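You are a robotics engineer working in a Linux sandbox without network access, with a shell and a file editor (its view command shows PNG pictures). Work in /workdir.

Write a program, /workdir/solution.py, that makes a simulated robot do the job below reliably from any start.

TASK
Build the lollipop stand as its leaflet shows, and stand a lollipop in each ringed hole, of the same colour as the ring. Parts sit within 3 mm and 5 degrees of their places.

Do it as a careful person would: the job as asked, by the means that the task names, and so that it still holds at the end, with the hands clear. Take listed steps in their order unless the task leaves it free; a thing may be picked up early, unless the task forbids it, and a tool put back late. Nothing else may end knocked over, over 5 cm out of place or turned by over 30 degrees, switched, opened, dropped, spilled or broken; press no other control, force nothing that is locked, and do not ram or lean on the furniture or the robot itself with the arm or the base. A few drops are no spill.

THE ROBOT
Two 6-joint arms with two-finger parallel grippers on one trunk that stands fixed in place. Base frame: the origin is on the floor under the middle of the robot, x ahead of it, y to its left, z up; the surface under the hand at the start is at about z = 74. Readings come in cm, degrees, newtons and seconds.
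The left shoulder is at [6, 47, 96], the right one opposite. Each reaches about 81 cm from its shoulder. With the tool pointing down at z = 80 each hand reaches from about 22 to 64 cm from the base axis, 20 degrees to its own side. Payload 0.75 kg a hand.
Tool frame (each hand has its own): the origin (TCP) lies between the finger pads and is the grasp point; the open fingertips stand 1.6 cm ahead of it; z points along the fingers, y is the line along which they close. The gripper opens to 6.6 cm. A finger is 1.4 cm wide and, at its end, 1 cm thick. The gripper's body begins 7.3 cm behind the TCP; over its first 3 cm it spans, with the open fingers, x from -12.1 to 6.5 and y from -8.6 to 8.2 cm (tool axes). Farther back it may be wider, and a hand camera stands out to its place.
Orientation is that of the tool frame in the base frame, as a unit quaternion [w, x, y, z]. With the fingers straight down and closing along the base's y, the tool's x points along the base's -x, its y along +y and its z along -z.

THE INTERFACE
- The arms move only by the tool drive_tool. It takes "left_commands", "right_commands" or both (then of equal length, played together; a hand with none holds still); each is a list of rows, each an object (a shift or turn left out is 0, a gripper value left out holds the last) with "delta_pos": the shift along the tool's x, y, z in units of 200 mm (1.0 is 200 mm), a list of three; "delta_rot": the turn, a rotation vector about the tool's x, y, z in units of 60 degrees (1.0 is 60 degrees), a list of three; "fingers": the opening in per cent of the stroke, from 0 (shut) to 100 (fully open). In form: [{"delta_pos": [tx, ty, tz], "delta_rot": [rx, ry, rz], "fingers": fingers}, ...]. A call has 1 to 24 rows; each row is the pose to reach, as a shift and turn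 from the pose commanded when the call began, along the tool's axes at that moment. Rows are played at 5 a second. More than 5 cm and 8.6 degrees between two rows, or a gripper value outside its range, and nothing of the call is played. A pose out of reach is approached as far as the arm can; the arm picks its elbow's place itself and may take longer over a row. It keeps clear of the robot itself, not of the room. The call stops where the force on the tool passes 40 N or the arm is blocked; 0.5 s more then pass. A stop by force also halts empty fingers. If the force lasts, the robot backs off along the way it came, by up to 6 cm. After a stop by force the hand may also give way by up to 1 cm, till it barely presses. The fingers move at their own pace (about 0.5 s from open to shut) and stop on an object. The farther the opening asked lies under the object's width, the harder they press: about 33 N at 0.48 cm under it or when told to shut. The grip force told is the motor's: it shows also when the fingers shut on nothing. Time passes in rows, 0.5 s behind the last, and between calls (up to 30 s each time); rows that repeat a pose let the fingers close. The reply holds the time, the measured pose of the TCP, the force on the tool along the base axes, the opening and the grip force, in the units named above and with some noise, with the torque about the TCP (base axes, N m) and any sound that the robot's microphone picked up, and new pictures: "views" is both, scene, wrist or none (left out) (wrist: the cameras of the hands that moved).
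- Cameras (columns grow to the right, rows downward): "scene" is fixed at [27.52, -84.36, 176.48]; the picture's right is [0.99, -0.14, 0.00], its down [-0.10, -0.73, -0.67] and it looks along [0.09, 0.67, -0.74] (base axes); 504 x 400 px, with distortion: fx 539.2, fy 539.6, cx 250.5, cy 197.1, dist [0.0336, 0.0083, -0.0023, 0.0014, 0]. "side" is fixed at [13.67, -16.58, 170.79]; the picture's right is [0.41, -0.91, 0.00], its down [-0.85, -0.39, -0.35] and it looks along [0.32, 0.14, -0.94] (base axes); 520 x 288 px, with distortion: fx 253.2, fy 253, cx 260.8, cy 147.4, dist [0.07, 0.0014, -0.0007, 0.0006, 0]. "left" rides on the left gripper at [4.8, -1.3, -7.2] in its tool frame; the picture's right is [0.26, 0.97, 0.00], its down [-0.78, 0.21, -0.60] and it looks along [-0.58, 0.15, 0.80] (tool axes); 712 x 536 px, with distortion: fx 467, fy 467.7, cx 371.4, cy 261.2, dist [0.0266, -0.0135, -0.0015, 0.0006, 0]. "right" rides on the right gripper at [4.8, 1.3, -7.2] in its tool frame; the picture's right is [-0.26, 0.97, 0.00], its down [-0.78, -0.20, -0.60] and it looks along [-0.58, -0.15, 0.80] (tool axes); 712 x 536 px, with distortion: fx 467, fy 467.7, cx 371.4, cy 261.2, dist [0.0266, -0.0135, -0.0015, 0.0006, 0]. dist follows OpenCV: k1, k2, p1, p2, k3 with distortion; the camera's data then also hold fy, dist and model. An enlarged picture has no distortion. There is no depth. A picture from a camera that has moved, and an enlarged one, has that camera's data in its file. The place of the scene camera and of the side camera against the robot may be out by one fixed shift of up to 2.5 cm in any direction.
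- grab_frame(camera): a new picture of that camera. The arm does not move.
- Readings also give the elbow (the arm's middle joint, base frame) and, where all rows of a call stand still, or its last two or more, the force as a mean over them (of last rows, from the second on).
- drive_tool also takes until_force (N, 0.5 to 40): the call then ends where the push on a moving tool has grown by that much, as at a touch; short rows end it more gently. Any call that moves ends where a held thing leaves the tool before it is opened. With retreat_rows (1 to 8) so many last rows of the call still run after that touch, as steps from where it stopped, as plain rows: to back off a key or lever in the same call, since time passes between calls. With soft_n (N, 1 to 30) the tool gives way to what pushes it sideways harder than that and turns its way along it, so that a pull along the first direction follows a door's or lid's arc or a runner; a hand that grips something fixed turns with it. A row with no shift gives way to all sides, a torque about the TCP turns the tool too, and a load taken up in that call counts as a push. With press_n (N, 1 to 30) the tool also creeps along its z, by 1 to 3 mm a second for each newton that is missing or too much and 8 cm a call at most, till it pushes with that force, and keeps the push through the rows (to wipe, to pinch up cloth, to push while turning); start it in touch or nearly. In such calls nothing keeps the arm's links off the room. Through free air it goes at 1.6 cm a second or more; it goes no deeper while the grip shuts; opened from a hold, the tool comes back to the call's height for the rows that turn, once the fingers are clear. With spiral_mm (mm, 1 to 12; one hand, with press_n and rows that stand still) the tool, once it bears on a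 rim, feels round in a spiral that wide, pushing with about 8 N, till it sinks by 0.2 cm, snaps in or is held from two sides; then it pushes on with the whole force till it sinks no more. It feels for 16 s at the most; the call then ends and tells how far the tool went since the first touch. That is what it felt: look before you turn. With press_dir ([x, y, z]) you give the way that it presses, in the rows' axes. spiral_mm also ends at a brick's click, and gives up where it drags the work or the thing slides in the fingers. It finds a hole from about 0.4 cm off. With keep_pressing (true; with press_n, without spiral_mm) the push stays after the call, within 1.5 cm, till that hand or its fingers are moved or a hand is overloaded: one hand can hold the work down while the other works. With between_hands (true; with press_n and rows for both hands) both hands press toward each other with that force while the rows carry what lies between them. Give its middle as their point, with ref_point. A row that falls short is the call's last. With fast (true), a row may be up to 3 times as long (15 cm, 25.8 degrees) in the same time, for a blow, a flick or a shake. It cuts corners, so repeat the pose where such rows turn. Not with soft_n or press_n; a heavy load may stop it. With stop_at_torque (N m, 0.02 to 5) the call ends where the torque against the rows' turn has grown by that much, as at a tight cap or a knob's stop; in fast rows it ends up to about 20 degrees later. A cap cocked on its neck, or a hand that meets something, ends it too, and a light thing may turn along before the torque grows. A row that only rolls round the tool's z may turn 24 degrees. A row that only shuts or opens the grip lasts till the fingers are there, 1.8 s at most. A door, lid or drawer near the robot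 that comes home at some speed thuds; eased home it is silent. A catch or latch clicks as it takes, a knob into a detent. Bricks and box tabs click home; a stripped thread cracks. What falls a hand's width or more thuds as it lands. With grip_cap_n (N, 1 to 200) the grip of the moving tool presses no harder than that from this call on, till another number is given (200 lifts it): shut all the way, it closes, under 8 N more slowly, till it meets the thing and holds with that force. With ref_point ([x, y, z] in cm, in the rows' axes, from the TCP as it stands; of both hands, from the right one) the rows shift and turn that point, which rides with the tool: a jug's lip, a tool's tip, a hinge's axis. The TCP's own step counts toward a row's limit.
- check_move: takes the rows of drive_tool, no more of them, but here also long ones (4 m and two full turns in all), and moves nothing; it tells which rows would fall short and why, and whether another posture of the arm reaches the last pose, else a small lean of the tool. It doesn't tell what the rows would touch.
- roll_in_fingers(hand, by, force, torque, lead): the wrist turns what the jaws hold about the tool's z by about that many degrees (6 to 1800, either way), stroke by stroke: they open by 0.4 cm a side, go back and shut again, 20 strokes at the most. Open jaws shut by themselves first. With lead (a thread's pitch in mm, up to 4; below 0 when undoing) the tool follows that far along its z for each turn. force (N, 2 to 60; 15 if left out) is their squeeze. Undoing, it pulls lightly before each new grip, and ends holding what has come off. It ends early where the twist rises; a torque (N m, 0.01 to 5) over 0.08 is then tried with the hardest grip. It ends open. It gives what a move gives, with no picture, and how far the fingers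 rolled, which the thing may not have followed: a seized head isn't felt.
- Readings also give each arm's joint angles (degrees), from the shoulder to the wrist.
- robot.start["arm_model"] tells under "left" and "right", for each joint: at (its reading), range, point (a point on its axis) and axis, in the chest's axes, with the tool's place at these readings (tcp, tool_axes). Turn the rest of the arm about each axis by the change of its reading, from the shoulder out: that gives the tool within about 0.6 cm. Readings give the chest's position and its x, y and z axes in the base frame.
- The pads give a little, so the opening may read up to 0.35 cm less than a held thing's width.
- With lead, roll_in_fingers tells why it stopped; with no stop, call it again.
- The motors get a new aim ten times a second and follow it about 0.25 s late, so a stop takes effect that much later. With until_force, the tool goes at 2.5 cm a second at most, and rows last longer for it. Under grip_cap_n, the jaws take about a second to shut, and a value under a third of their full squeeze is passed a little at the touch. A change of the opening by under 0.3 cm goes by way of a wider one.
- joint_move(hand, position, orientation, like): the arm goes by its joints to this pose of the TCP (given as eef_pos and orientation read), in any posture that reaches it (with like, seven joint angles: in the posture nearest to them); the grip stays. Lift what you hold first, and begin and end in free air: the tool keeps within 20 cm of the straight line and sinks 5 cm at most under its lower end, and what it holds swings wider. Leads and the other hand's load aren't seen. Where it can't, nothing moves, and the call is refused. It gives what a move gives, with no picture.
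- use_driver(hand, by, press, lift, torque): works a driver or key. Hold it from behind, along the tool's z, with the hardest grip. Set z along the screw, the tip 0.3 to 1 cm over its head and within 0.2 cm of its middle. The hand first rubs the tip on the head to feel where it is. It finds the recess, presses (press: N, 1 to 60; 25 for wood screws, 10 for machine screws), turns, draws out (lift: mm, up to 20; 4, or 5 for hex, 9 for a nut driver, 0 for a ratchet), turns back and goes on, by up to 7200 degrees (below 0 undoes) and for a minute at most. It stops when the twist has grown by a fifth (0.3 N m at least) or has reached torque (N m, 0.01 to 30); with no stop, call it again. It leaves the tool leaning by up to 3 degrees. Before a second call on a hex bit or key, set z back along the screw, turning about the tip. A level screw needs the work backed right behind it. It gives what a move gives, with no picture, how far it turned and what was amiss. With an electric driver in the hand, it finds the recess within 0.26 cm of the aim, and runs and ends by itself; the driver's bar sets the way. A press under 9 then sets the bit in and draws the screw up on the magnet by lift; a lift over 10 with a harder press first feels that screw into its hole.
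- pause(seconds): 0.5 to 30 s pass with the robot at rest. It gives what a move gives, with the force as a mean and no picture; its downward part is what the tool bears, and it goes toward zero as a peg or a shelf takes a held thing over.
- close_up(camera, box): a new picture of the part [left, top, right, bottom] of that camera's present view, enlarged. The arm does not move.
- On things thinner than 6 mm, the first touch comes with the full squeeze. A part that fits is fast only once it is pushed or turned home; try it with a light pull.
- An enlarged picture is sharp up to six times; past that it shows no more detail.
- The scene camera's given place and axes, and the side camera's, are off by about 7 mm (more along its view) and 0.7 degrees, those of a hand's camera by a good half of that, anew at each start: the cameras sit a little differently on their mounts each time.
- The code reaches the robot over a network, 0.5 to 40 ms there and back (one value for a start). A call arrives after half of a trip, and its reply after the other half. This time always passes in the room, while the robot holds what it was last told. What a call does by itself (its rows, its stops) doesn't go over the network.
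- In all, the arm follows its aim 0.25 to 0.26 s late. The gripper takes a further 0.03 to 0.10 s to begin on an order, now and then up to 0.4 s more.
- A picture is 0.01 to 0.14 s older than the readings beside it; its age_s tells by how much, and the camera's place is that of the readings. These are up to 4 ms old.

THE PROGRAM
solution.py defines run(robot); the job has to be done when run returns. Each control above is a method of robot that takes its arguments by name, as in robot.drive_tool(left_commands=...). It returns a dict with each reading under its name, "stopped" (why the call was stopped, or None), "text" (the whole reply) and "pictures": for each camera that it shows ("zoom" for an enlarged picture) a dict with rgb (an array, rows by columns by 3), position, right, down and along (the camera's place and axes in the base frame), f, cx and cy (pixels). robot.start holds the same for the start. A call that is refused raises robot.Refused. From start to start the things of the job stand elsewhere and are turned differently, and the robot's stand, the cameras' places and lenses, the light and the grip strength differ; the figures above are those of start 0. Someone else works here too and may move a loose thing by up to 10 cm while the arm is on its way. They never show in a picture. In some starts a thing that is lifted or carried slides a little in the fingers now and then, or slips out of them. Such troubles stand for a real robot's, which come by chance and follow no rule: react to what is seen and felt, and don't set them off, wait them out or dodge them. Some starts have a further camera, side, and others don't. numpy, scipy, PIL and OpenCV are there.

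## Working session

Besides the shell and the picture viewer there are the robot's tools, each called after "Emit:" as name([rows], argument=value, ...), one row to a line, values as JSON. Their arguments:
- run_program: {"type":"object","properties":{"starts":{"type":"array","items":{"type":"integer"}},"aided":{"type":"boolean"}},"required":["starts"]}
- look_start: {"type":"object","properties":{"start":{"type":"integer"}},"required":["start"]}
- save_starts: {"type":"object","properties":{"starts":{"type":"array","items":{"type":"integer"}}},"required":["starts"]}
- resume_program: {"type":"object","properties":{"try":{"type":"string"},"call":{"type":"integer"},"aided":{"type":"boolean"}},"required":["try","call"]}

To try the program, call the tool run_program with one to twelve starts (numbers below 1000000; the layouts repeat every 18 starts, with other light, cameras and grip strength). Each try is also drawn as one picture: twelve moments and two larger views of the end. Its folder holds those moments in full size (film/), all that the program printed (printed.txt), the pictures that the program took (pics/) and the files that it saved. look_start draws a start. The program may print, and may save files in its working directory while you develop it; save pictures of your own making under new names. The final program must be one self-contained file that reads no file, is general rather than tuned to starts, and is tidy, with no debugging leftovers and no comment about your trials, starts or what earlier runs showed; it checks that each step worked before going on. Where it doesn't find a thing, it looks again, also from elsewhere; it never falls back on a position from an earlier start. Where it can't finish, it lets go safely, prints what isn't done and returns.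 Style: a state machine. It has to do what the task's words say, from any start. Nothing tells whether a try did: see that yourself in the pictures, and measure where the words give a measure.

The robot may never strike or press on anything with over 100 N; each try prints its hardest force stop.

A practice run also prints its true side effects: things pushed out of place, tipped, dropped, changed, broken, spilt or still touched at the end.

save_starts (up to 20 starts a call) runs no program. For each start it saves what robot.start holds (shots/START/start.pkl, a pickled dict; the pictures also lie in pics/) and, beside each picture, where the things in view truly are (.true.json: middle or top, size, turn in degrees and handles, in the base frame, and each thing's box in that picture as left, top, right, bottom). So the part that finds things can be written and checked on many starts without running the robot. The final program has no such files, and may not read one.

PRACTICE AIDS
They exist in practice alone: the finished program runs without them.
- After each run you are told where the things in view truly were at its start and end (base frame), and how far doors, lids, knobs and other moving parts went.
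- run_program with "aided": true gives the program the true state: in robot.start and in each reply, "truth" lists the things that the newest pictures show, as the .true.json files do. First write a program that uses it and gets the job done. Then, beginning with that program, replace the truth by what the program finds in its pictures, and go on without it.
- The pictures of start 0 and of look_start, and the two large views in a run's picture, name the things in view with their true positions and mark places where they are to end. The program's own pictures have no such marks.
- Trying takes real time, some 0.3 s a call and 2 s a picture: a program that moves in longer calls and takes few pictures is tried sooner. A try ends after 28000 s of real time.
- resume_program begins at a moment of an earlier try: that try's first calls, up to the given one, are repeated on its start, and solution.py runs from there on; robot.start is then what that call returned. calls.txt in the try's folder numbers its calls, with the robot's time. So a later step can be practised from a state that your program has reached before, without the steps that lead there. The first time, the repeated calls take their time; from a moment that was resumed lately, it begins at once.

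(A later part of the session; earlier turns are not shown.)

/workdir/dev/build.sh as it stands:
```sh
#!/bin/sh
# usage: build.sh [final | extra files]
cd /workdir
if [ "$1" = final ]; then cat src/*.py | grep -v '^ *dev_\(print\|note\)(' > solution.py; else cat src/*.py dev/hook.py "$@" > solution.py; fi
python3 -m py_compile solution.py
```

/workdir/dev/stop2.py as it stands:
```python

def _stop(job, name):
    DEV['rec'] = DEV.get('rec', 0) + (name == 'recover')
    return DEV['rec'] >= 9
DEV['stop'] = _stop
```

Emit:
run_program(starts=[270,271,272,273,274,275,276,277,278,279])

```text
start 270: the program ran to its end; ended at 820 s after 330 calls; force stops 0; side effects: none; picture: runs/068_start270/film.png
truly, at the start (base frame, cm): stand post middle [49.1, -21.3, 79.5], turned -83.0 degrees; stand post middle [49.9, -28.3, 79.5], turned -83.0 degrees; stand shelf middle [37.3, -27.2, 74.9], turned -76.0 degrees; lollipop sign middle [58.7, -23.7, 80.7], turned -83.0 degrees; purple lollipop middle [50.0, 28.0, 74.9], turned -96.0 degrees; blue lollipop middle [36.4, 24.6, 74.9], turned -91.0 degrees; pink lollipop middle [66.7, 29.2, 74.9], turned -139.0 degrees; red lollipop middle [37.8, 27.6, 74.9], turned 121.0 degrees; yellow lollipop middle [66.1, 21.8, 74.9], turned -108.0 degrees; green lollipop middle [54.9, 34.6, 74.9], turned -76.0 degrees; orange lollipop middle [31.9, 11.4, 74.9], turned 176.0 degrees; stand base middle [46.8, -3.5, 75.3], turned -90.0 degrees; brown lollipop middle [43.4, 14.7, 78.8], turned -129.0 degrees; parts holder middle [54.0, -24.3, 75.0], turned -83.0 degrees; lollipop holder middle [46.8, 18.0, 75.0], turned -90.0 degrees; green toffee middle [38.5, -42.5, 75.2], turned -89.0 degrees
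truly, at the end (base frame, cm): stand post middle [50.3, 5.1, 80.1], turned -15.0 degrees; stand post middle [50.3, -12.1, 80.1], turned -82.0 degrees; stand shelf middle [50.3, -3.5, 84.5], turned -90.0 degrees; lollipop sign middle [51.9, -3.4, 90.1], turned -90.0 degrees; purple lollipop middle [49.2, 1.3, 88.4], turned 89.0 degrees; blue lollipop middle [49.1, -3.4, 88.4], turned 77.0 degrees; pink lollipop middle [49.2, -8.4, 88.4], turned 71.0 degrees; red lollipop middle [43.3, 3.9, 79.2], turned 69.0 degrees; yellow lollipop middle [43.2, -1.1, 79.2], turned 81.0 degrees; green lollipop middle [43.2, -6.2, 79.2], turned -46.0 degrees; orange lollipop middle [43.2, -11.2, 79.2], turned 159.0 degrees; green toffee middle [37.1, -53.1, 75.2], turned 77.0 degrees; purple toffee middle [37.0, -48.0, 75.2], turned 172.0 degrees; green toffee middle [38.5, -58.1, 75.2], turned -106.0 degrees; folded orange t-shirt middle [47.0, 44.7, 77.1], turned -89.0 degrees; green toffee middle [44.5, -48.7, 75.2], turned -96.0 degrees
The stand is built and filled.

start 271: the program ran to its end; ended at 786 s after 324 calls; force stops 0; side effects: none; picture: runs/068_start271/film.png
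truly, at the start (base frame, cm): stand post middle [36.7, -20.5, 79.5], turned -76.0 degrees; stand post middle [38.4, -27.3, 79.5], turned -76.0 degrees; stand shelf middle [35.2, -0.7, 74.9], turned -89.0 degrees; lollipop sign middle [46.5, -21.7, 80.7], turned -76.0 degrees; purple lollipop middle [57.9, -11.2, 74.9], turned -27.0 degrees; blue lollipop middle [38.0, 32.1, 74.9], turned -123.0 degrees; pink lollipop middle [49.8, 33.7, 74.9], turned -108.0 degrees; red lollipop middle [64.0, 30.8, 74.9], turned -22.0 degrees; yellow lollipop middle [55.3, 13.6, 74.9], turned 75.0 degrees; green lollipop middle [32.4, 14.5, 74.9], turned -135.0 degrees; orange lollipop middle [32.8, 22.9, 76.0], turned -88.0 degrees; brown lollipop middle [43.4, 19.7, 78.8], turned -129.0 degrees; lollipop holder middle [46.8, 23.0, 75.0], turned -90.0 degrees; folded orange t-shirt middle [47.0, 49.5, 77.1], turned -89.0 degrees; folded orange t-shirt middle [47.3, 49.9, 75.0], turned -91.0 degrees; stand base middle [46.8, 1.5, 75.3], turned -90.0 degrees
truly, at the end (base frame, cm): stand post middle [50.3, 10.1, 80.1], turned 64.0 degrees; stand post middle [50.3, -7.1, 80.1], turned 116.0 degrees; stand shelf middle [50.3, 1.4, 84.5], turned -90.0 degrees; lollipop sign middle [51.7, 1.5, 90.1], turned -90.0 degrees; purple lollipop middle [49.2, 6.2, 88.4], turned 99.0 degrees; blue lollipop middle [49.7, 1.2, 88.4], turned 93.0 degrees; pink lollipop middle [49.6, -3.9, 88.4], turned 81.0 degrees; red lollipop middle [43.3, 8.9, 79.2], turned 3.0 degrees; yellow lollipop middle [43.2, 3.9, 79.2], turned 91.0 degrees; green lollipop middle [43.3, -1.0, 79.2], turned 83.0 degrees; orange lollipop middle [43.2, -6.1, 79.2], turned -117.0 degrees; green toffee middle [37.1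, -48.1, 75.2], turned 77.0 degrees; green toffee middle [38.5, -53.1, 75.2], turned -106.0 degrees; folded orange t-shirt middle [47.0, 49.5, 77.1], turned -89.0 degrees; purple toffee middle [36.5, -57.7, 75.2], turned 168.0 degrees; purple toffee middle [37.0, -43.0, 75.2], turned 172.0 degrees
The stand is built and filled.

start 272: the program ran to its end; ended at 877 s after 354 calls; force stops 0; side effects: none; picture: runs/068_start272/film.png
truly, at the start (base frame, cm): stand post middle [48.7, -29.6, 79.5], turned -94.0 degrees; stand post middle [48.1, -36.5, 79.5], turned -94.0 degrees; stand shelf middle [34.3, -15.3, 74.9], turned 89.0 degrees; lollipop sign middle [57.6, -33.8, 80.7], turned -94.0 degrees; purple lollipop middle [28.7, 18.9, 74.7], turned 70.0 degrees; blue lollipop middle [46.6, 23.1, 74.9], turned -115.0 degrees; pink lollipop middle [60.7, 13.5, 74.9], turned 175.0 degrees; red lollipop middle [65.6, 23.5, 74.9], turned 12.0 degrees; yellow lollipop middle [33.5, 24.5, 74.9], turned 87.0 degrees; green lollipop middle [59.5, -2.8, 74.9], turned -148.0 degrees; orange lollipop middle [30.8, 5.9, 74.9], turned 178.0 degrees; brown lollipop middle [43.4, 9.7, 78.8], turned -129.0 degrees; lollipop holder middle [46.8, 13.0, 75.0], turned -90.0 degrees; folded orange t-shirt middle [47.0, 39.5, 77.1], turned -89.0 degrees; stand base middle [46.8, -8.5, 75.3], turned -90.0 degrees; folded orange t-shirt middle [47.3, 39.9, 75.0], turned -91.0 degrees
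truly, at the end (base frame, cm): stand post middle [50.3, 0.1, 80.1], turned 44.0 degrees; stand post middle [50.3, -17.1, 80.1], turned 135.0 degrees; stand shelf middle [50.3, -8.5, 84.5], turned -90.0 degrees; lollipop sign middle [51.8, -8.6, 90.1], turned -90.0 degrees; purple lollipop middle [49.3, -3.2, 88.4], turned 81.0 degrees; blue lollipop middle [49.7, -8.8, 88.4], turned 71.0 degrees; pink lollipop middle [49.9, -13.5, 88.4], turned 125.0 degrees; red lollipop middle [43.1, -1.0, 79.2], turned 57.0 degrees; yellow lollipop middle [43.3, -6.2, 79.2], turned 84.0 degrees; green lollipop middle [43.2, -11.2, 79.2], turned 81.0 degrees; orange lollipop middle [42.9, -15.8, 79.2], turned 50.0 degrees; purple toffee middle [37.0, -53.0, 75.2], turned 172.0 degrees; green toffee middle [38.5, -47.5, 75.2], turned -89.0 degrees; folded orange t-shirt middle [47.0, 39.5, 77.1], turned -89.0 degrees; green toffee middle [37.1, -58.1, 75.2], turned 77.0 degrees; green toffee middle [44.5, -53.7, 75.2], turned -96.0 degrees
The stand is built and filled.

start 273: the program ran to its end; ended at 920 s after 374 calls; force stops 0; side effects: none; picture: runs/068_start273/film.png
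truly, at the start (base frame, cm): stand post middle [44.5, -22.8, 79.5], turned -105.0 degrees; stand post middle [42.7, -29.5, 79.5], turned -105.0 degrees; stand shelf middle [29.3, -3.5, 74.9], turned -90.0 degrees; lollipop sign middle [52.5, -28.5, 80.7], turned -105.0 degrees; purple lollipop middle [51.9, 8.7, 74.9], turned -78.0 degrees; blue lollipop middle [28.5, 11.7, 74.9], turned 60.0 degrees; pink lollipop middle [47.4, 25.9, 74.9], turned 111.0 degrees; red lollipop middle [38.4, 21.3, 78.8], turned -176.0 degrees; yellow lollipop middle [37.9, 26.6, 74.9], turned -96.0 degrees; green lollipop middle [54.3, 0.6, 74.9], turned -53.0 degrees; orange lollipop middle [30.3, -22.4, 74.9], turned 117.0 degrees; brown lollipop middle [38.4, 14.7, 78.8], turned -129.0 degrees; lollipop holder middle [41.8, 18.0, 75.0], turned -90.0 degrees; stand base middle [41.8, -3.5, 75.3], turned -90.0 degrees; parts holder middle [47.9, -27.3, 75.0], turned -105.0 degrees; folded orange t-shirt middle [42.0, 44.5, 77.1], turned -89.0 degrees
truly, at the end (base frame, cm): stand post middle [45.3, 5.1, 80.1], turned 15.0 degrees; stand post middle [45.3, -12.1, 80.1], turned 126.0 degrees; stand shelf middle [45.3, -3.5, 84.5], turned -90.0 degrees; lollipop sign middle [46.6, -3.5, 90.1], turned -90.0 degrees; purple lollipop middle [44.2, 1.6, 88.4], turned -148.0 degrees; blue lollipop middle [44.1, -3.5, 88.4], turned 90.0 degrees; pink lollipop middle [44.8, -8.6, 88.4], turned 83.0 degrees; red lollipop middle [38.2, 3.8, 79.2], turned -166.0 degrees; yellow lollipop middle [37.9, -0.9, 79.2], turned -58.0 degrees; green lollipop middle [38.2, -6.1, 79.2], turned 51.0 degrees; orange lollipop middle [38.3, -10.9, 79.2], turned 47.0 degrees; folded orange t-shirt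 middle [42.0, 44.5, 77.1], turned -89.0 degrees; green toffee middle [39.5, -48.7, 75.2], turned -96.0 degrees; purple toffee middle [32.0, -48.0, 75.2], turned 172.0 degrees; purple toffee middle [39.9, -53.9, 75.2], turned 134.0 degrees; green toffee middle [32.1, -53.1, 75.2], turned 77.0 degrees
Setback: the yellow lollipop has slipped out of the fingers.
The stand is built and filled.

start 274: the program ran to its end; ended at 1015 s after 414 calls; force stops 0; side effects: none; picture: runs/068_start274/film.png
truly, at the start (base frame, cm): stand post middle [36.5, -21.8, 79.5], turned -114.0 degrees; stand post middle [33.6, -28.2, 79.5], turned -114.0 degrees; stand shelf middle [28.8, -5.0, 74.9], turned -99.0 degrees; lollipop sign middle [43.5, -28.8, 80.7], turned -114.0 degrees; purple lollipop middle [56.8, 26.6, 74.9], turned 39.0 degrees; blue lollipop middle [34.9, 27.2, 74.9], turned -75.0 degrees; pink lollipop middle [44.2, 10.7, 76.0], turned 150.0 degrees; red lollipop middle [48.9, 27.3, 74.9], turned -122.0 degrees; yellow lollipop middle [32.0, 21.4, 78.8], turned -99.0 degrees; green lollipop middle [53.4, -12.6, 74.9], turned 30.0 degrees; orange lollipop middle [54.5, 9.0, 74.9], turned -40.0 degrees; brown lollipop middle [38.4, 14.7, 78.8], turned -129.0 degrees; stand base middle [41.8, -3.5, 75.3], turned -90.0 degrees; lollipop holder middle [41.8, 18.0, 75.0], turned -90.0 degrees; parts holder middle [39.2, -26.8, 75.0], turned -114.0 degrees; folded orange t-shirt middle [42.0, 44.5, 77.1], turned -89.0 degrees
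truly, at the end (base frame, cm): stand post middle [45.3, -12.1, 80.1], turned -152.0 degrees; stand post middle [45.3, 5.1, 80.1], turned -34.0 degrees; stand shelf middle [45.3, -3.5, 84.5], turned -90.0 degrees; lollipop sign middle [46.9, -3.5, 90.1], turned -90.0 degrees; purple lollipop middle [44.1, 1.6, 88.4], turned 78.0 degrees; blue lollipop middle [44.2, -3.4, 88.4], turned 104.0 degrees; pink lollipop middle [44.6, -8.1, 88.4], turned 110.0 degrees; red lollipop middle [37.9, 4.0, 79.2], turned 51.0 degrees; yellow lollipop middle [38.0, -0.8, 79.2], turned 155.0 degrees; green lollipop middle [38.2, -5.9, 79.2], turned 54.0 degrees; orange lollipop middle [38.2, -11.1, 79.2], turned 32.0 degrees; folded orange t-shirt middle [42.0, 44.5, 77.1], turned -89.0 degrees; green toffee middle [39.5, -48.7, 75.2], turned -96.0 degrees; purple toffee middle [39.9, -53.9, 75.2], turned 134.0 degrees; purple toffee middle [32.0, -48.0, 75.2], turned 172.0 degrees; green toffee middle [32.1, -53.1, 75.2], turned 77.0 degrees
Setback: the tip of the pink lollipop is not to be seen.
Setback: the tip of the pink lollipop is not to be seen.
Setback: the tip of the purple lollipop is not to be seen.
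Setback: the sign is not where it was.
The stand is built and filled.

start 275: the program ran to its end; ended at 859 s after 352 calls; force stops 0; side effects: none; picture: runs/068_start275/film.png
truly, at the start (base frame, cm): stand post middle [38.3, -19.1, 79.5], turned -95.0 degrees; stand post middle [37.6, -26.1, 79.5], turned -95.0 degrees; stand shelf middle [35.0, 1.1, 74.9], turned -99.0 degrees; lollipop sign middle [47.1, -23.5, 80.7], turned -95.0 degrees; purple lollipop middle [50.8, 16.2, 74.9], turned 81.0 degrees; blue lollipop middle [30.7, 31.0, 74.9], turned -133.0 degrees; pink lollipop middle [53.9, 30.9, 74.9], turned -106.0 degrees; red lollipop middle [63.8, 30.6, 74.9], turned 79.0 degrees; yellow lollipop middle [59.7, 8.2, 74.9], turned -172.0 degrees; green lollipop middle [57.4, -0.8, 74.9], turned -146.0 degrees; orange lollipop middle [42.8, 32.1, 74.9], turned -126.0 degrees; stand base middle [46.8, 1.5, 75.3], turned -90.0 degrees; brown lollipop middle [43.4, 19.7, 78.8], turned -129.0 degrees; parts holder middle [42.4, -23.1, 75.0], turned -95.0 degrees; folded orange t-shirt middle [47.0, 49.5, 77.1], turned -89.0 degrees; lollipop holder middle [46.8, 23.0, 75.0], turned -90.0 degrees
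truly, at the end (base frame, cm): stand post middle [50.3, 10.1, 80.1], turned 16.0 degrees; stand post middle [50.3, -7.1, 80.1], turned 3.0 degrees; stand shelf middle [50.3, 1.5, 84.5], turned -90.0 degrees; lollipop sign middle [51.6, 1.5, 90.1], turned -90.0 degrees; purple lollipop middle [49.8, 6.5, 88.4], turned 129.0 degrees; blue lollipop middle [49.2, 1.6, 88.4], turned 88.0 degrees; pink lollipop middle [49.5, -3.2, 88.4], turned 76.0 degrees; red lollipop middle [43.1, 9.0, 79.2], turned 61.0 degrees; yellow lollipop middle [43.2, 4.0, 79.2], turned 61.0 degrees; green lollipop middle [43.0, -1.0, 79.2], turned 63.0 degrees; orange lollipop middle [43.2, -6.1, 79.2], turned 64.0 degrees; green toffee middle [38.5, -53.1, 75.2], turned -106.0 degrees; folded orange t-shirt middle [47.0, 49.5, 77.1], turned -89.0 degrees; green toffee middle [37.1, -48.1, 75.2], turned 77.0 degrees; purple toffee middle [36.5, -57.7, 75.2], turned 168.0 degrees; purple toffee middle [44.9, -48.9, 75.2], turned 134.0 degrees
The stand is built and filled.

start 276: the program ran to its end; ended at 855 s after 345 calls; force stops 0; side effects: none; picture: runs/068_start276/film.png
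truly, at the start (base frame, cm): stand post middle [37.6, -21.7, 79.5], turned -68.0 degrees; stand post middle [40.1, -28.2, 79.5], turned -68.0 degrees; stand shelf middle [36.1, 2.7, 74.9], turned -94.0 degrees; lollipop sign middle [47.4, -21.6, 80.7], turned -68.0 degrees; purple lollipop middle [55.0, 32.8, 74.9], turned 165.0 degrees; blue lollipop middle [36.2, 34.6, 74.9], turned -96.0 degrees; pink lollipop middle [60.1, 14.7, 75.3], turned -57.0 degrees; red lollipop middle [57.9, 0.8, 74.9], turned 97.0 degrees; yellow lollipop middle [46.3, 33.2, 74.9], turned 58.0 degrees; green lollipop middle [65.7, 31.7, 74.9], turned -125.0 degrees; orange lollipop middle [30.6, 28.1, 74.9], turned -32.0 degrees; brown lollipop middle [43.4, 19.7, 78.8], turned -129.0 degrees; stand base middle [46.8, 1.5, 75.3], turned -90.0 degrees; lollipop holder middle [46.8, 23.0, 75.0], turned -90.0 degrees; parts holder middle [43.0, -23.3, 75.0], turned -68.0 degrees; folded orange t-shirt middle [47.0, 49.5, 77.1], turned -89.0 degrees
truly, at the end (base frame, cm): stand post middle [50.3, 10.1, 80.1], turned 42.0 degrees; stand post middle [50.3, -7.1, 80.1], turned -117.0 degrees; stand shelf middle [50.3, 1.6, 84.5], turned -90.0 degrees; lollipop sign middle [51.8, 1.6, 90.1], turned -90.0 degrees; purple lollipop middle [49.2, 6.5, 88.4], turned 107.0 degrees; blue lollipop middle [49.4, 1.9, 88.4], turned 110.0 degrees; pink lollipop middle [49.5, -3.1, 88.4], turned 77.0 degrees; red lollipop middle [43.3, 9.1, 79.2], turned 60.0 degrees; yellow lollipop middle [43.2, 3.9, 79.2], turned 60.0 degrees; green lollipop middle [43.3, -0.9, 79.2], turned 69.0 degrees; orange lollipop middle [43.2, -6.1, 79.2], turned 44.0 degrees; folded orange t-shirt middle [47.0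, 49.5, 77.1], turned -89.0 degrees; green toffee middle [44.5, -43.7, 75.2], turned -96.0 degrees; low sweet bin middle [45.8, -51.0, 76.5], turned -90.0 degrees; green toffee middle [46.8, -53.8, 75.2], turned 93.0 degrees; green toffee middle [45.6, -57.4, 75.2], turned -87.0 degrees
The stand is built and filled.

start 277: the program ran to its end; ended at 739 s after 307 calls; force stops 0; side effects: none; picture: runs/068_start277/film.png
truly, at the start (base frame, cm): stand post middle [48.4, -19.7, 79.5], turned -95.0 degrees; stand post middle [47.8, -26.7, 79.5], turned -95.0 degrees; stand shelf middle [33.9, -14.3, 74.9], turned 107.0 degrees; lollipop sign middle [57.3, -24.0, 80.7], turned -95.0 degrees; purple lollipop middle [67.4, 34.2, 74.9], turned 94.0 degrees; blue lollipop middle [32.8, 33.9, 74.9], turned -38.0 degrees; pink lollipop middle [33.8, 9.8, 74.9], turned -63.0 degrees; red lollipop middle [32.6, 22.4, 74.9], turned -152.0 degrees; yellow lollipop middle [43.3, 34.2, 74.9], turned 94.0 degrees; green lollipop middle [59.5, -8.5, 74.9], turned -142.0 degrees; orange lollipop middle [60.8, 32.5, 74.9], turned -70.0 degrees; brown lollipop middle [43.4, 19.7, 78.8], turned -129.0 degrees; stand base middle [46.8, 1.5, 75.3], turned -90.0 degrees; lollipop holder middle [46.8, 23.0, 75.0], turned -90.0 degrees; folded orange t-shirt middle [47.0, 49.5, 77.1], turned -89.0 degrees; folded orange t-shirt middle [47.3, 49.9, 75.0], turned -91.0 degrees
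truly, at the end (base frame, cm): stand post middle [50.3, -7.1, 80.1], turned -54.0 degrees; stand post middle [50.3, 10.1, 80.1], turned -66.0 degrees; stand shelf middle [50.3, 1.5, 84.5], turned -90.0 degrees; lollipop sign middle [51.9, 1.5, 90.1], turned -90.0 degrees; purple lollipop middle [49.2, 6.6, 88.4], turned 179.0 degrees; blue lollipop middle [49.1, 1.5, 88.4], turned 89.0 degrees; pink lollipop middle [49.2, -3.7, 88.4], turned 81.0 degrees; red lollipop middle [43.3, 9.1, 79.2], turned 55.0 degrees; yellow lollipop middle [43.2, 3.9, 79.2], turned 67.0 degrees; green lollipop middle [43.3, -1.0, 79.2], turned 76.0 degrees; orange lollipop middle [43.3, -5.9, 79.2], turned 79.0 degrees; folded orange t-shirt middle [47.0, 49.5, 77.1], turned -89.0 degrees; green toffee middle [37.1, -48.1, 75.2], turned 77.0 degrees; green toffee middle [38.5, -53.1, 75.2], turned -106.0 degrees; purple toffee middle [36.5, -57.7, 75.2], turned 168.0 degrees; purple toffee middle [37.0, -43.0, 75.2], turned 172.0 degrees
The stand is built and filled.

start 278: the program ran to its end; ended at 758 s after 305 calls; force stops 0; side effects: none; picture: runs/068_start278/film.png
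truly, at the start (base frame, cm): stand post middle [36.4, -28.6, 79.5], turned -89.0 degrees; stand post middle [36.6, -35.6, 79.5], turned -89.0 degrees; stand shelf middle [33.6, -5.4, 74.9], turned -93.0 degrees; lollipop sign middle [45.7, -31.9, 80.7], turned -89.0 degrees; purple lollipop middle [55.1, -27.9, 74.9], turned -127.0 degrees; blue lollipop middle [62.8, 19.3, 74.9], turned 166.0 degrees; pink lollipop middle [58.3, 1.0, 74.9], turned -14.0 degrees; red lollipop middle [33.0, 16.2, 74.9], turned -28.0 degrees; yellow lollipop middle [32.7, 24.1, 74.9], turned 141.0 degrees; green lollipop middle [39.2, 23.8, 74.9], turned 121.0 degrees; orange lollipop middle [56.0, 26.2, 74.9], turned -5.0 degrees; brown lollipop middle [43.4, 9.7, 78.8], turned -129.0 degrees; lollipop holder middle [46.8, 13.0, 75.0], turned -90.0 degrees; stand base middle [46.8, -8.5, 75.3], turned -90.0 degrees; parts holder middle [41.0, -32.0, 75.0], turned -89.0 degrees; folded orange t-shirt middle [47.0, 39.5, 77.1], turned -89.0 degrees
truly, at the end (base frame, cm): stand post middle [50.3, 0.1, 80.1], turned -12.0 degrees; stand post middle [50.3, -17.1, 80.1], turned 125.0 degrees; stand shelf middle [50.3, -8.5, 84.5], turned -90.0 degrees; lollipop sign middle [51.9, -8.5, 90.1], turned -90.0 degrees; purple lollipop middle [49.2, -3.7, 88.4], turned 94.0 degrees; blue lollipop middle [49.4, -8.8, 88.4], turned 89.0 degrees; pink lollipop middle [49.7, -13.2, 88.4], turned 86.0 degrees; red lollipop middle [43.0, -0.8, 79.2], turned 59.0 degrees; yellow lollipop middle [43.2, -6.1, 79.2], turned 62.0 degrees; green lollipop middle [43.2, -11.1, 79.2], turned 74.0 degrees; orange lollipop middle [43.2, -16.0, 79.2], turned 65.0 degrees; purple toffee middle [37.0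, -53.0, 75.2], turned 172.0 degrees; green toffee middle [38.5, -47.5, 75.2], turned -89.0 degrees; green toffee middle [37.1, -58.1, 75.2], turned 77.0 degrees; green toffee middle [44.5, -53.7, 75.2], turned -96.0 degrees; folded orange t-shirt middle [46.9, 39.5, 77.1], turned -89.0 degrees
The stand is built and filled.

start 279: the program ran to its end; ended at 894 s after 362 calls; force stops 0; side effects: none; picture: runs/068_start279/film.png
truly, at the start (base frame, cm): stand post middle [30.0, -20.0, 79.5], turned -99.0 degrees; stand post middle [28.9, -26.9, 79.5], turned -99.0 degrees; stand shelf middle [30.4, -3.3, 74.9], turned -93.0 degrees; lollipop sign middle [38.6, -24.9, 80.7], turned -99.0 degrees; purple lollipop middle [55.2, 16.6, 74.9], turned 169.0 degrees; blue lollipop middle [30.9, 15.8, 74.9], turned 88.0 degrees; pink lollipop middle [53.6, 6.5, 74.9], turned -20.0 degrees; red lollipop middle [53.2, -3.2, 74.9], turned -130.0 degrees; yellow lollipop middle [59.4, 33.1, 74.9], turned 67.0 degrees; green lollipop middle [51.2, 10.2, 74.9], turned 154.0 degrees; orange lollipop middle [39.5, 36.4, 74.9], turned -91.0 degrees; brown lollipop middle [38.4, 19.7, 78.8], turned -129.0 degrees; lollipop holder middle [41.8, 23.0, 75.0], turned -90.0 degrees; stand base middle [41.8, 1.5, 75.3], turned -90.0 degrees; folded orange t-shirt middle [42.0, 49.5, 77.1], turned -89.0 degrees; parts holder middle [33.9, -24.1, 75.0], turned -99.0 degrees
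truly, at the end (base frame, cm): stand post middle [45.3, 10.1, 80.1], turned 41.0 degrees; stand post middle [45.3, -7.1, 80.1], turned -9.0 degrees; stand shelf middle [45.3, 1.5, 84.5], turned -90.0 degrees; lollipop sign middle [47.0, 1.4, 90.1], turned -90.0 degrees; purple lollipop middle [44.2, 6.6, 88.4], turned 89.0 degrees; blue lollipop middle [44.8, 1.6, 88.4], turned 93.0 degrees; pink lollipop middle [44.2, -3.3, 88.4], turned 89.0 degrees; red lollipop middle [38.0, 9.0, 79.2], turned 58.0 degrees; yellow lollipop middle [38.3, 4.1, 79.2], turned 48.0 degrees; green lollipop middle [38.2, -1.1, 79.2], turned 45.0 degrees; orange lollipop middle [38.2, -6.0, 79.2], turned -92.0 degrees; folded orange t-shirt middle [42.0, 49.5, 77.1], turned -89.0 degrees; green toffee middle [33.5, -53.1, 75.2], turned -106.0 degrees; purple toffee middle [39.9, -48.9, 75.2], turned 134.0 degrees; folded orange t-shirt middle [42.3, 49.9, 75.0], turned -91.0 degrees; green toffee middle [41.8, -53.8, 75.2], turned 93.0 degrees
The stand is built and filled.
```

```bash
cd /workdir; sed -n '/^class Shelf/,/^class Rod/p;/^class Sign/,/^class Lollipop/p' src/e_parts.py; grep -n "Seat(" src/*.py; sed -n '/def lean/,/^    def /p' src/g_finding.py src/h_plan.py; sed -n '/def straightening/,/^    def /p' src/h_plan.py; for r in runs/06[56]_*; do echo $r $(grep "lean \[" $r/log.txt | tail -1); done
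```

```text
class Shelf(Board):
    size = (4.8, 20.4, 1.8)
    rings = {'pink': (-0.8, -5.0), 'blue': (-0.8, 0.0), 'purple': (-0.8, 5.0)}
    holes = ((0.0, 8.6), (0.0, -8.6))
    slot = (1.5, 0.0)
    depth, resting, ends = 1.5, shift(z=1.8), ((0, 10.2, -0.9), (0, -10.2, -0.9))
    holds = [Hold([(0, y, -0.55) for y in (0, -2.5, 2.5, -5, 5)], 4.8, opening, cost)
             for opening, cost in ((6.4, 0), (5.5, 1.5))]
    holds += [Hold([(0, y, -0.9) for y in ys], 4.8, 5.8, cost, depth=1.1, for_seat=False)
              for ys, cost in (((0, -3, 3, -6, 6), 2), ((-7.5, 7.5, -9, 9), 4))]

    def outline(self, eye):
        z = -self.size[2]
        if eye[2] > z / 2:
            return self.edges
        return self.rim(z) + [arc_edge('hole', 'light', np.r_[xy, z], -0.55, 16) for xy in self.holes]

    def is_seen(self, fit):
        return super().is_seen(fit) or fit.matched('hole') > 10 and fit.share('rim') > 0.5

    def refit(self, views, guess, covariance, hinge):
        """Its underside does not tell one end from the other, so it may prove to be the other way round."""
        fit, turned = (Part.refit(self, views, at, covariance, hinge) for at in (guess, guess @ pose(rz(180))))
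        return turned if turned.matched(*self.rings) > fit.matched(*self.rings) + 20 else fit

    def grip_cost(self, held):
        return (norm(held[:, :3, 3] - PAD * UP) / 3.5) ** 2 + (pitch(-held[:, :3, 2]) / 50) ** 2


class Rod(Part):
class Sign(Part):
    """A printed panel with a tab below; its frame lies in the middle of the panel's lower edge, x toward the back."""
    half_width, height, half_tab, tab, half_thickness = 7.0, 10.6, 3.0, 1.7, 0.15
    blocks = (((0, 0), (-6.9, 6.9), (0.1, 10.5), 0.15), ((0, 0), (-2.9, 2.9), (-1.6, 0), 0.15))
    depth, drop, pushes = 1.45, 0.2, ((0, 0), (1, 1), (3, 1.5))
    holds = [Hold([(0, y, 8.6) for y in (0, -2.5, 2.5, -5, 5)], 0.3, 4.5),
             Hold([(0, 0, -1.1)], 6.0, FULL_GAP, depth=2.2, for_seat=False, across=(0, 1, 0), dip=1.2)]
    straddle = Hold([(0, y, 10.0) for y in (0, -2.5, 2.5)], 0.3, 5.0)
    pivot = shift(z=depth / 2 - tab)  # about which it rocks in a slot

    def eased(self):
        """Lifted as it leans, its tab would jam in the slot."""
        return levelled(self.pose @ self.pivot) @ inv(self.pivot) if self.is_standing() else self.pose

    def nudges(self):
        """It may be dragged by a point that lies on the table."""
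        starts = apply(self.pose, np.stack(grid([0], (-4.5, 0, 4.5), (2, 8.5)), -1))
        starts = starts[starts[:, 2] < TABLE + 1.3]
        for azimuth, sweep in itertools.product(range(0, 360, 30), (6, 13)) if len(starts) else ():
            yield DRAGGING, starts, azimuth, sweep, pose(p=sweep * rz(azimuth)[:, 0]) @ self.pose

    def grip_cost(self, held):
        return ((pitch(-held[:, :3, 2]) - 20) / 70) ** 2 + (apply(inv(held), [PAD * UP])[:, 0, 1] / 4) ** 2

    def outline(self, eye):
        w, h, t, d = self.half_width, self.height, self.half_tab, -self.tab
        lines = [('top', (-w, h), (w, h), (0, 1), 40), ('tab', (-t, d), (t, d), (0, -1), 18)]
        for s in (-1, 1):
            lines += [('side', (s * w, 0), (s * w, h), (s, 0), 30), ('foot', (s * t, 0), (s * w, 0), (0, -1), 12),
                      ('tab', (s * t, d), (s * t, 0), (s, 0), 5)]
        edges = []
        for name, a, b, outward, count in lines:
            facing = (eye[1:] - a) @ outward > 0
            x = self.half_thickness * np.sign(eye[0]) * (-1 if facing else 1)
            edges.append(line_edge(name, 'print', (x, *a), (x, *b), (x, *outward), count))
        return edges

    def is_seen(self, fit):
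        return fit.matched() > 40 and fit.share('top', 'side', 'foot') > 0.4


class Lollipop(Rod):
src/h_plan.py:87:            [Seat('post', base, shift(*xy, Post.half), [(*xy, 0)], self.posts) for xy in base.holes],
src/h_plan.py:88:            [Seat('shelf', base, shift(base.holes[0][0], 0, 2 * Post.half + shelf.size[2]), pins, [shelf])],
src/h_plan.py:89:            [Seat('sign', shelf, shift(*shelf.slot, Sign.tab - Sign.depth), slot, [sign])],
src/h_plan.py:90:            *([Seat(lollipops[colour].name, board, shift(*xy, Lollipop.length - Lollipop.depth), [(*xy, 0)],
    def lean(self, views):
        """By how many degrees the sign leans backward in its slot."""
        seat = self.steps[2][0]
        fit = self.sight(seat, self.sign, self.home(seat), views)
        return 90 - angle_between(fit.pose[:3, 2], self.shelf.pose[:3, 0])

    def is_at_a_seat(self, part):
    def straightening(self, lean):
        """The best sweep of one finger that pushes the top of the leaning sign a little past upright."""
        sign, hold, home = self.sign, self.sign.straddle, self.home(self.steps[2][0])
        sign.pose, sweep = home @ sign.pivot @ pose(ry(lean)) @ inv(sign.pivot), -2.0 * np.sign(lean)
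        start = home @ shift(x=np.sign(sweep) * ((hold.opening - hold.width) / 2 + 0.18) - sweep)
        moves = []
        for take in self.takes(sign, start, hold, self.solids(sign), True):
            held = take.helds[np.argmin(take.costs)]
            moves.append(Move(take.costs.min(), take.arm, sign, hold, held @ inv(start) @ sign.pose, home,
                              action='straighten', sweep=np.array([0, sweep * held[1, 0], 0])))
        return min(moves, default=NO_MOVE)

    def best(self, part, seat):
runs/065_start210 lean [np.float64(4.2203042719079775), np.float64(-1.468316527740214)]
runs/065_start211 lean [np.float64(4.498198873684672), np.float64(-1.5895971732876006)]
runs/065_start212 lean [np.float64(4.641053076779826), np.float64(-2.0819152026838452)]
runs/065_start213 lean [np.float64(-3.5130104007786684), np.float64(1.8150084323677902)]
runs/065_start214 lean [np.float64(4.42647409893884), np.float64(2.8454080146034073), np.float64(2.9102204085057224), np.float64(-2.2621010192086572)]
runs/065_start215 lean [np.float64(4.85708247844417), np.float64(-1.918055254012117)]
runs/065_start216 lean [np.float64(4.389886792483054), np.float64(-1.934363117265292)]
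runs/065_start217 lean [np.float64(4.700831493875768), np.float64(-1.0181691511255337)]
runs/065_start218 lean [np.float64(3.9108175554961377), np.float64(3.763937947099876), np.float64(-1.8142539597511842)]
runs/065_start219 lean [np.float64(4.323156045457566), np.float64(-0.8403391223704944)]
runs/066_start221 lean [np.float64(4.55847648772685), np.float64(-0.8302042321448511)]
runs/066_start227 lean [np.float64(0.3884597572767916)]
runs/066_start229 lean [np.float64(4.556419372673858), np.float64(-2.4584943620002804), np.float64(4.483245940576538), np.float64(-2.1188638714105537)]
runs/066_start231 lean [np.float64(0.6634453690824529)]
runs/066_start233 lean [np.float64(-3.8601870949549095), np.float64(1.7530706589974727)]
runs/066_start236 lean [np.float64(3.2791348567846654), np.float64(-1.3413416523082162)]
runs/066_start245 lean [np.float64(4.321018677307876), np.float64(-1.689209904416117)]
runs/066_start247 lean [np.float64(4.6497270093837955), np.float64(2.592884682286382), np.float64(0.570309537996053)]
runs/066_start251 lean [np.float64(-3.9542333863649475), np.float64(1.8196253947057812)]
runs/066_start269 lean [np.float64(-3.6495142754877463), np.float64(1.8215891065607366)]
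```

View /workdir/runs/068_start274/film.png

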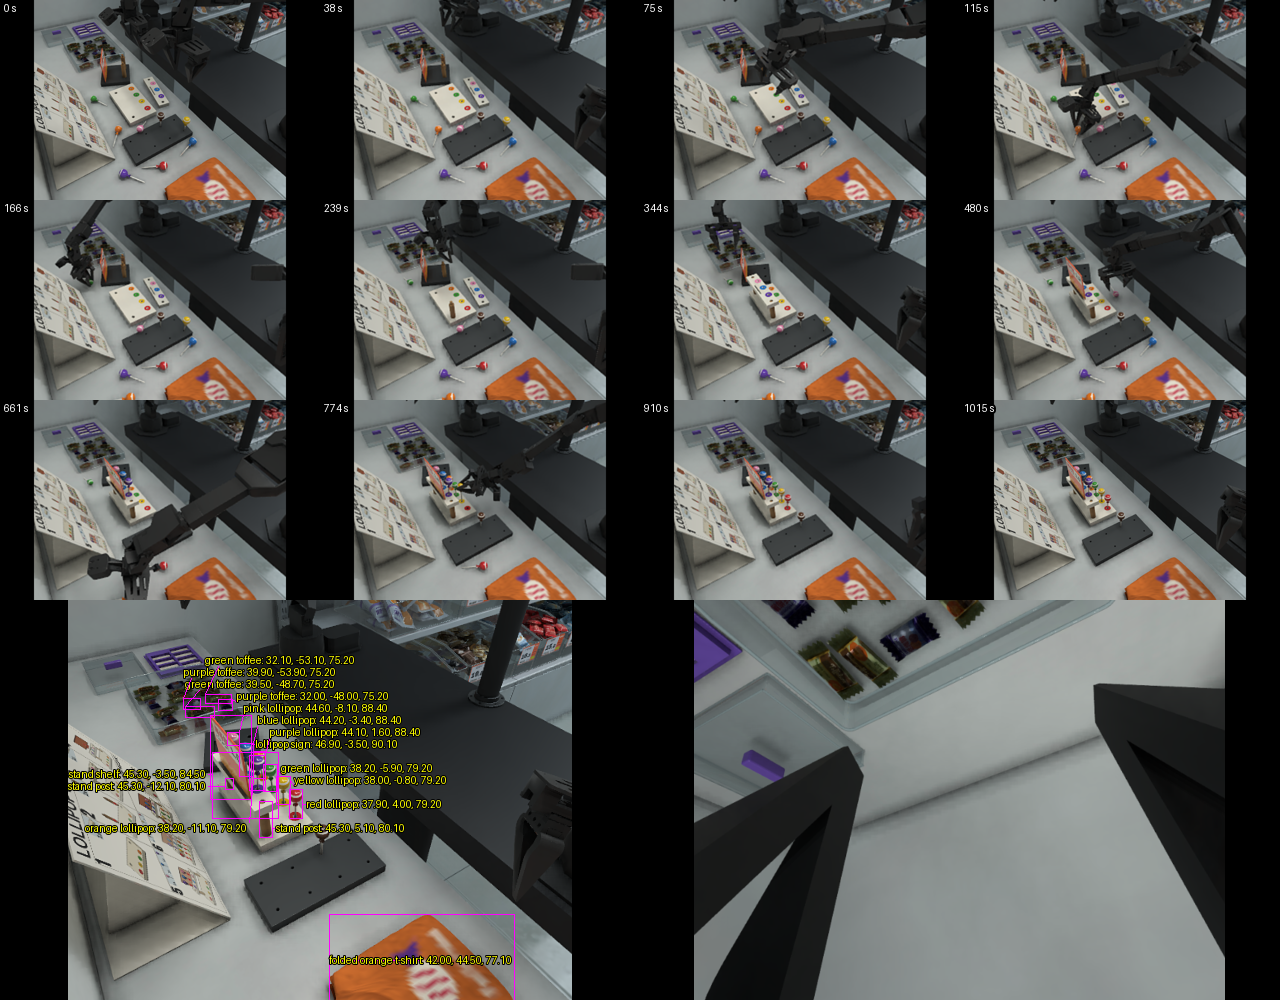

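```bash
cd /workdir; dev/build.sh dev/stop2.py; cat dev/brief.sh
```

```text
#!/bin/sh
# brief.sh RUN... : one line for each move
for r in "$@"; do echo "== $r"; awk '/^\[/ && /approach/ {gsub(/ lollipop|array|np.float64/,""); printf "\n%s", $0; next} /Setback|EXC|lean|swept/ {printf " | %s", $0; next} /^\[/ && /line_up|survey|regain|inspect/ {printf " %s", $3}' runs/$r/log.txt | tr -s ' ' | cut -c1-230; echo; done
```

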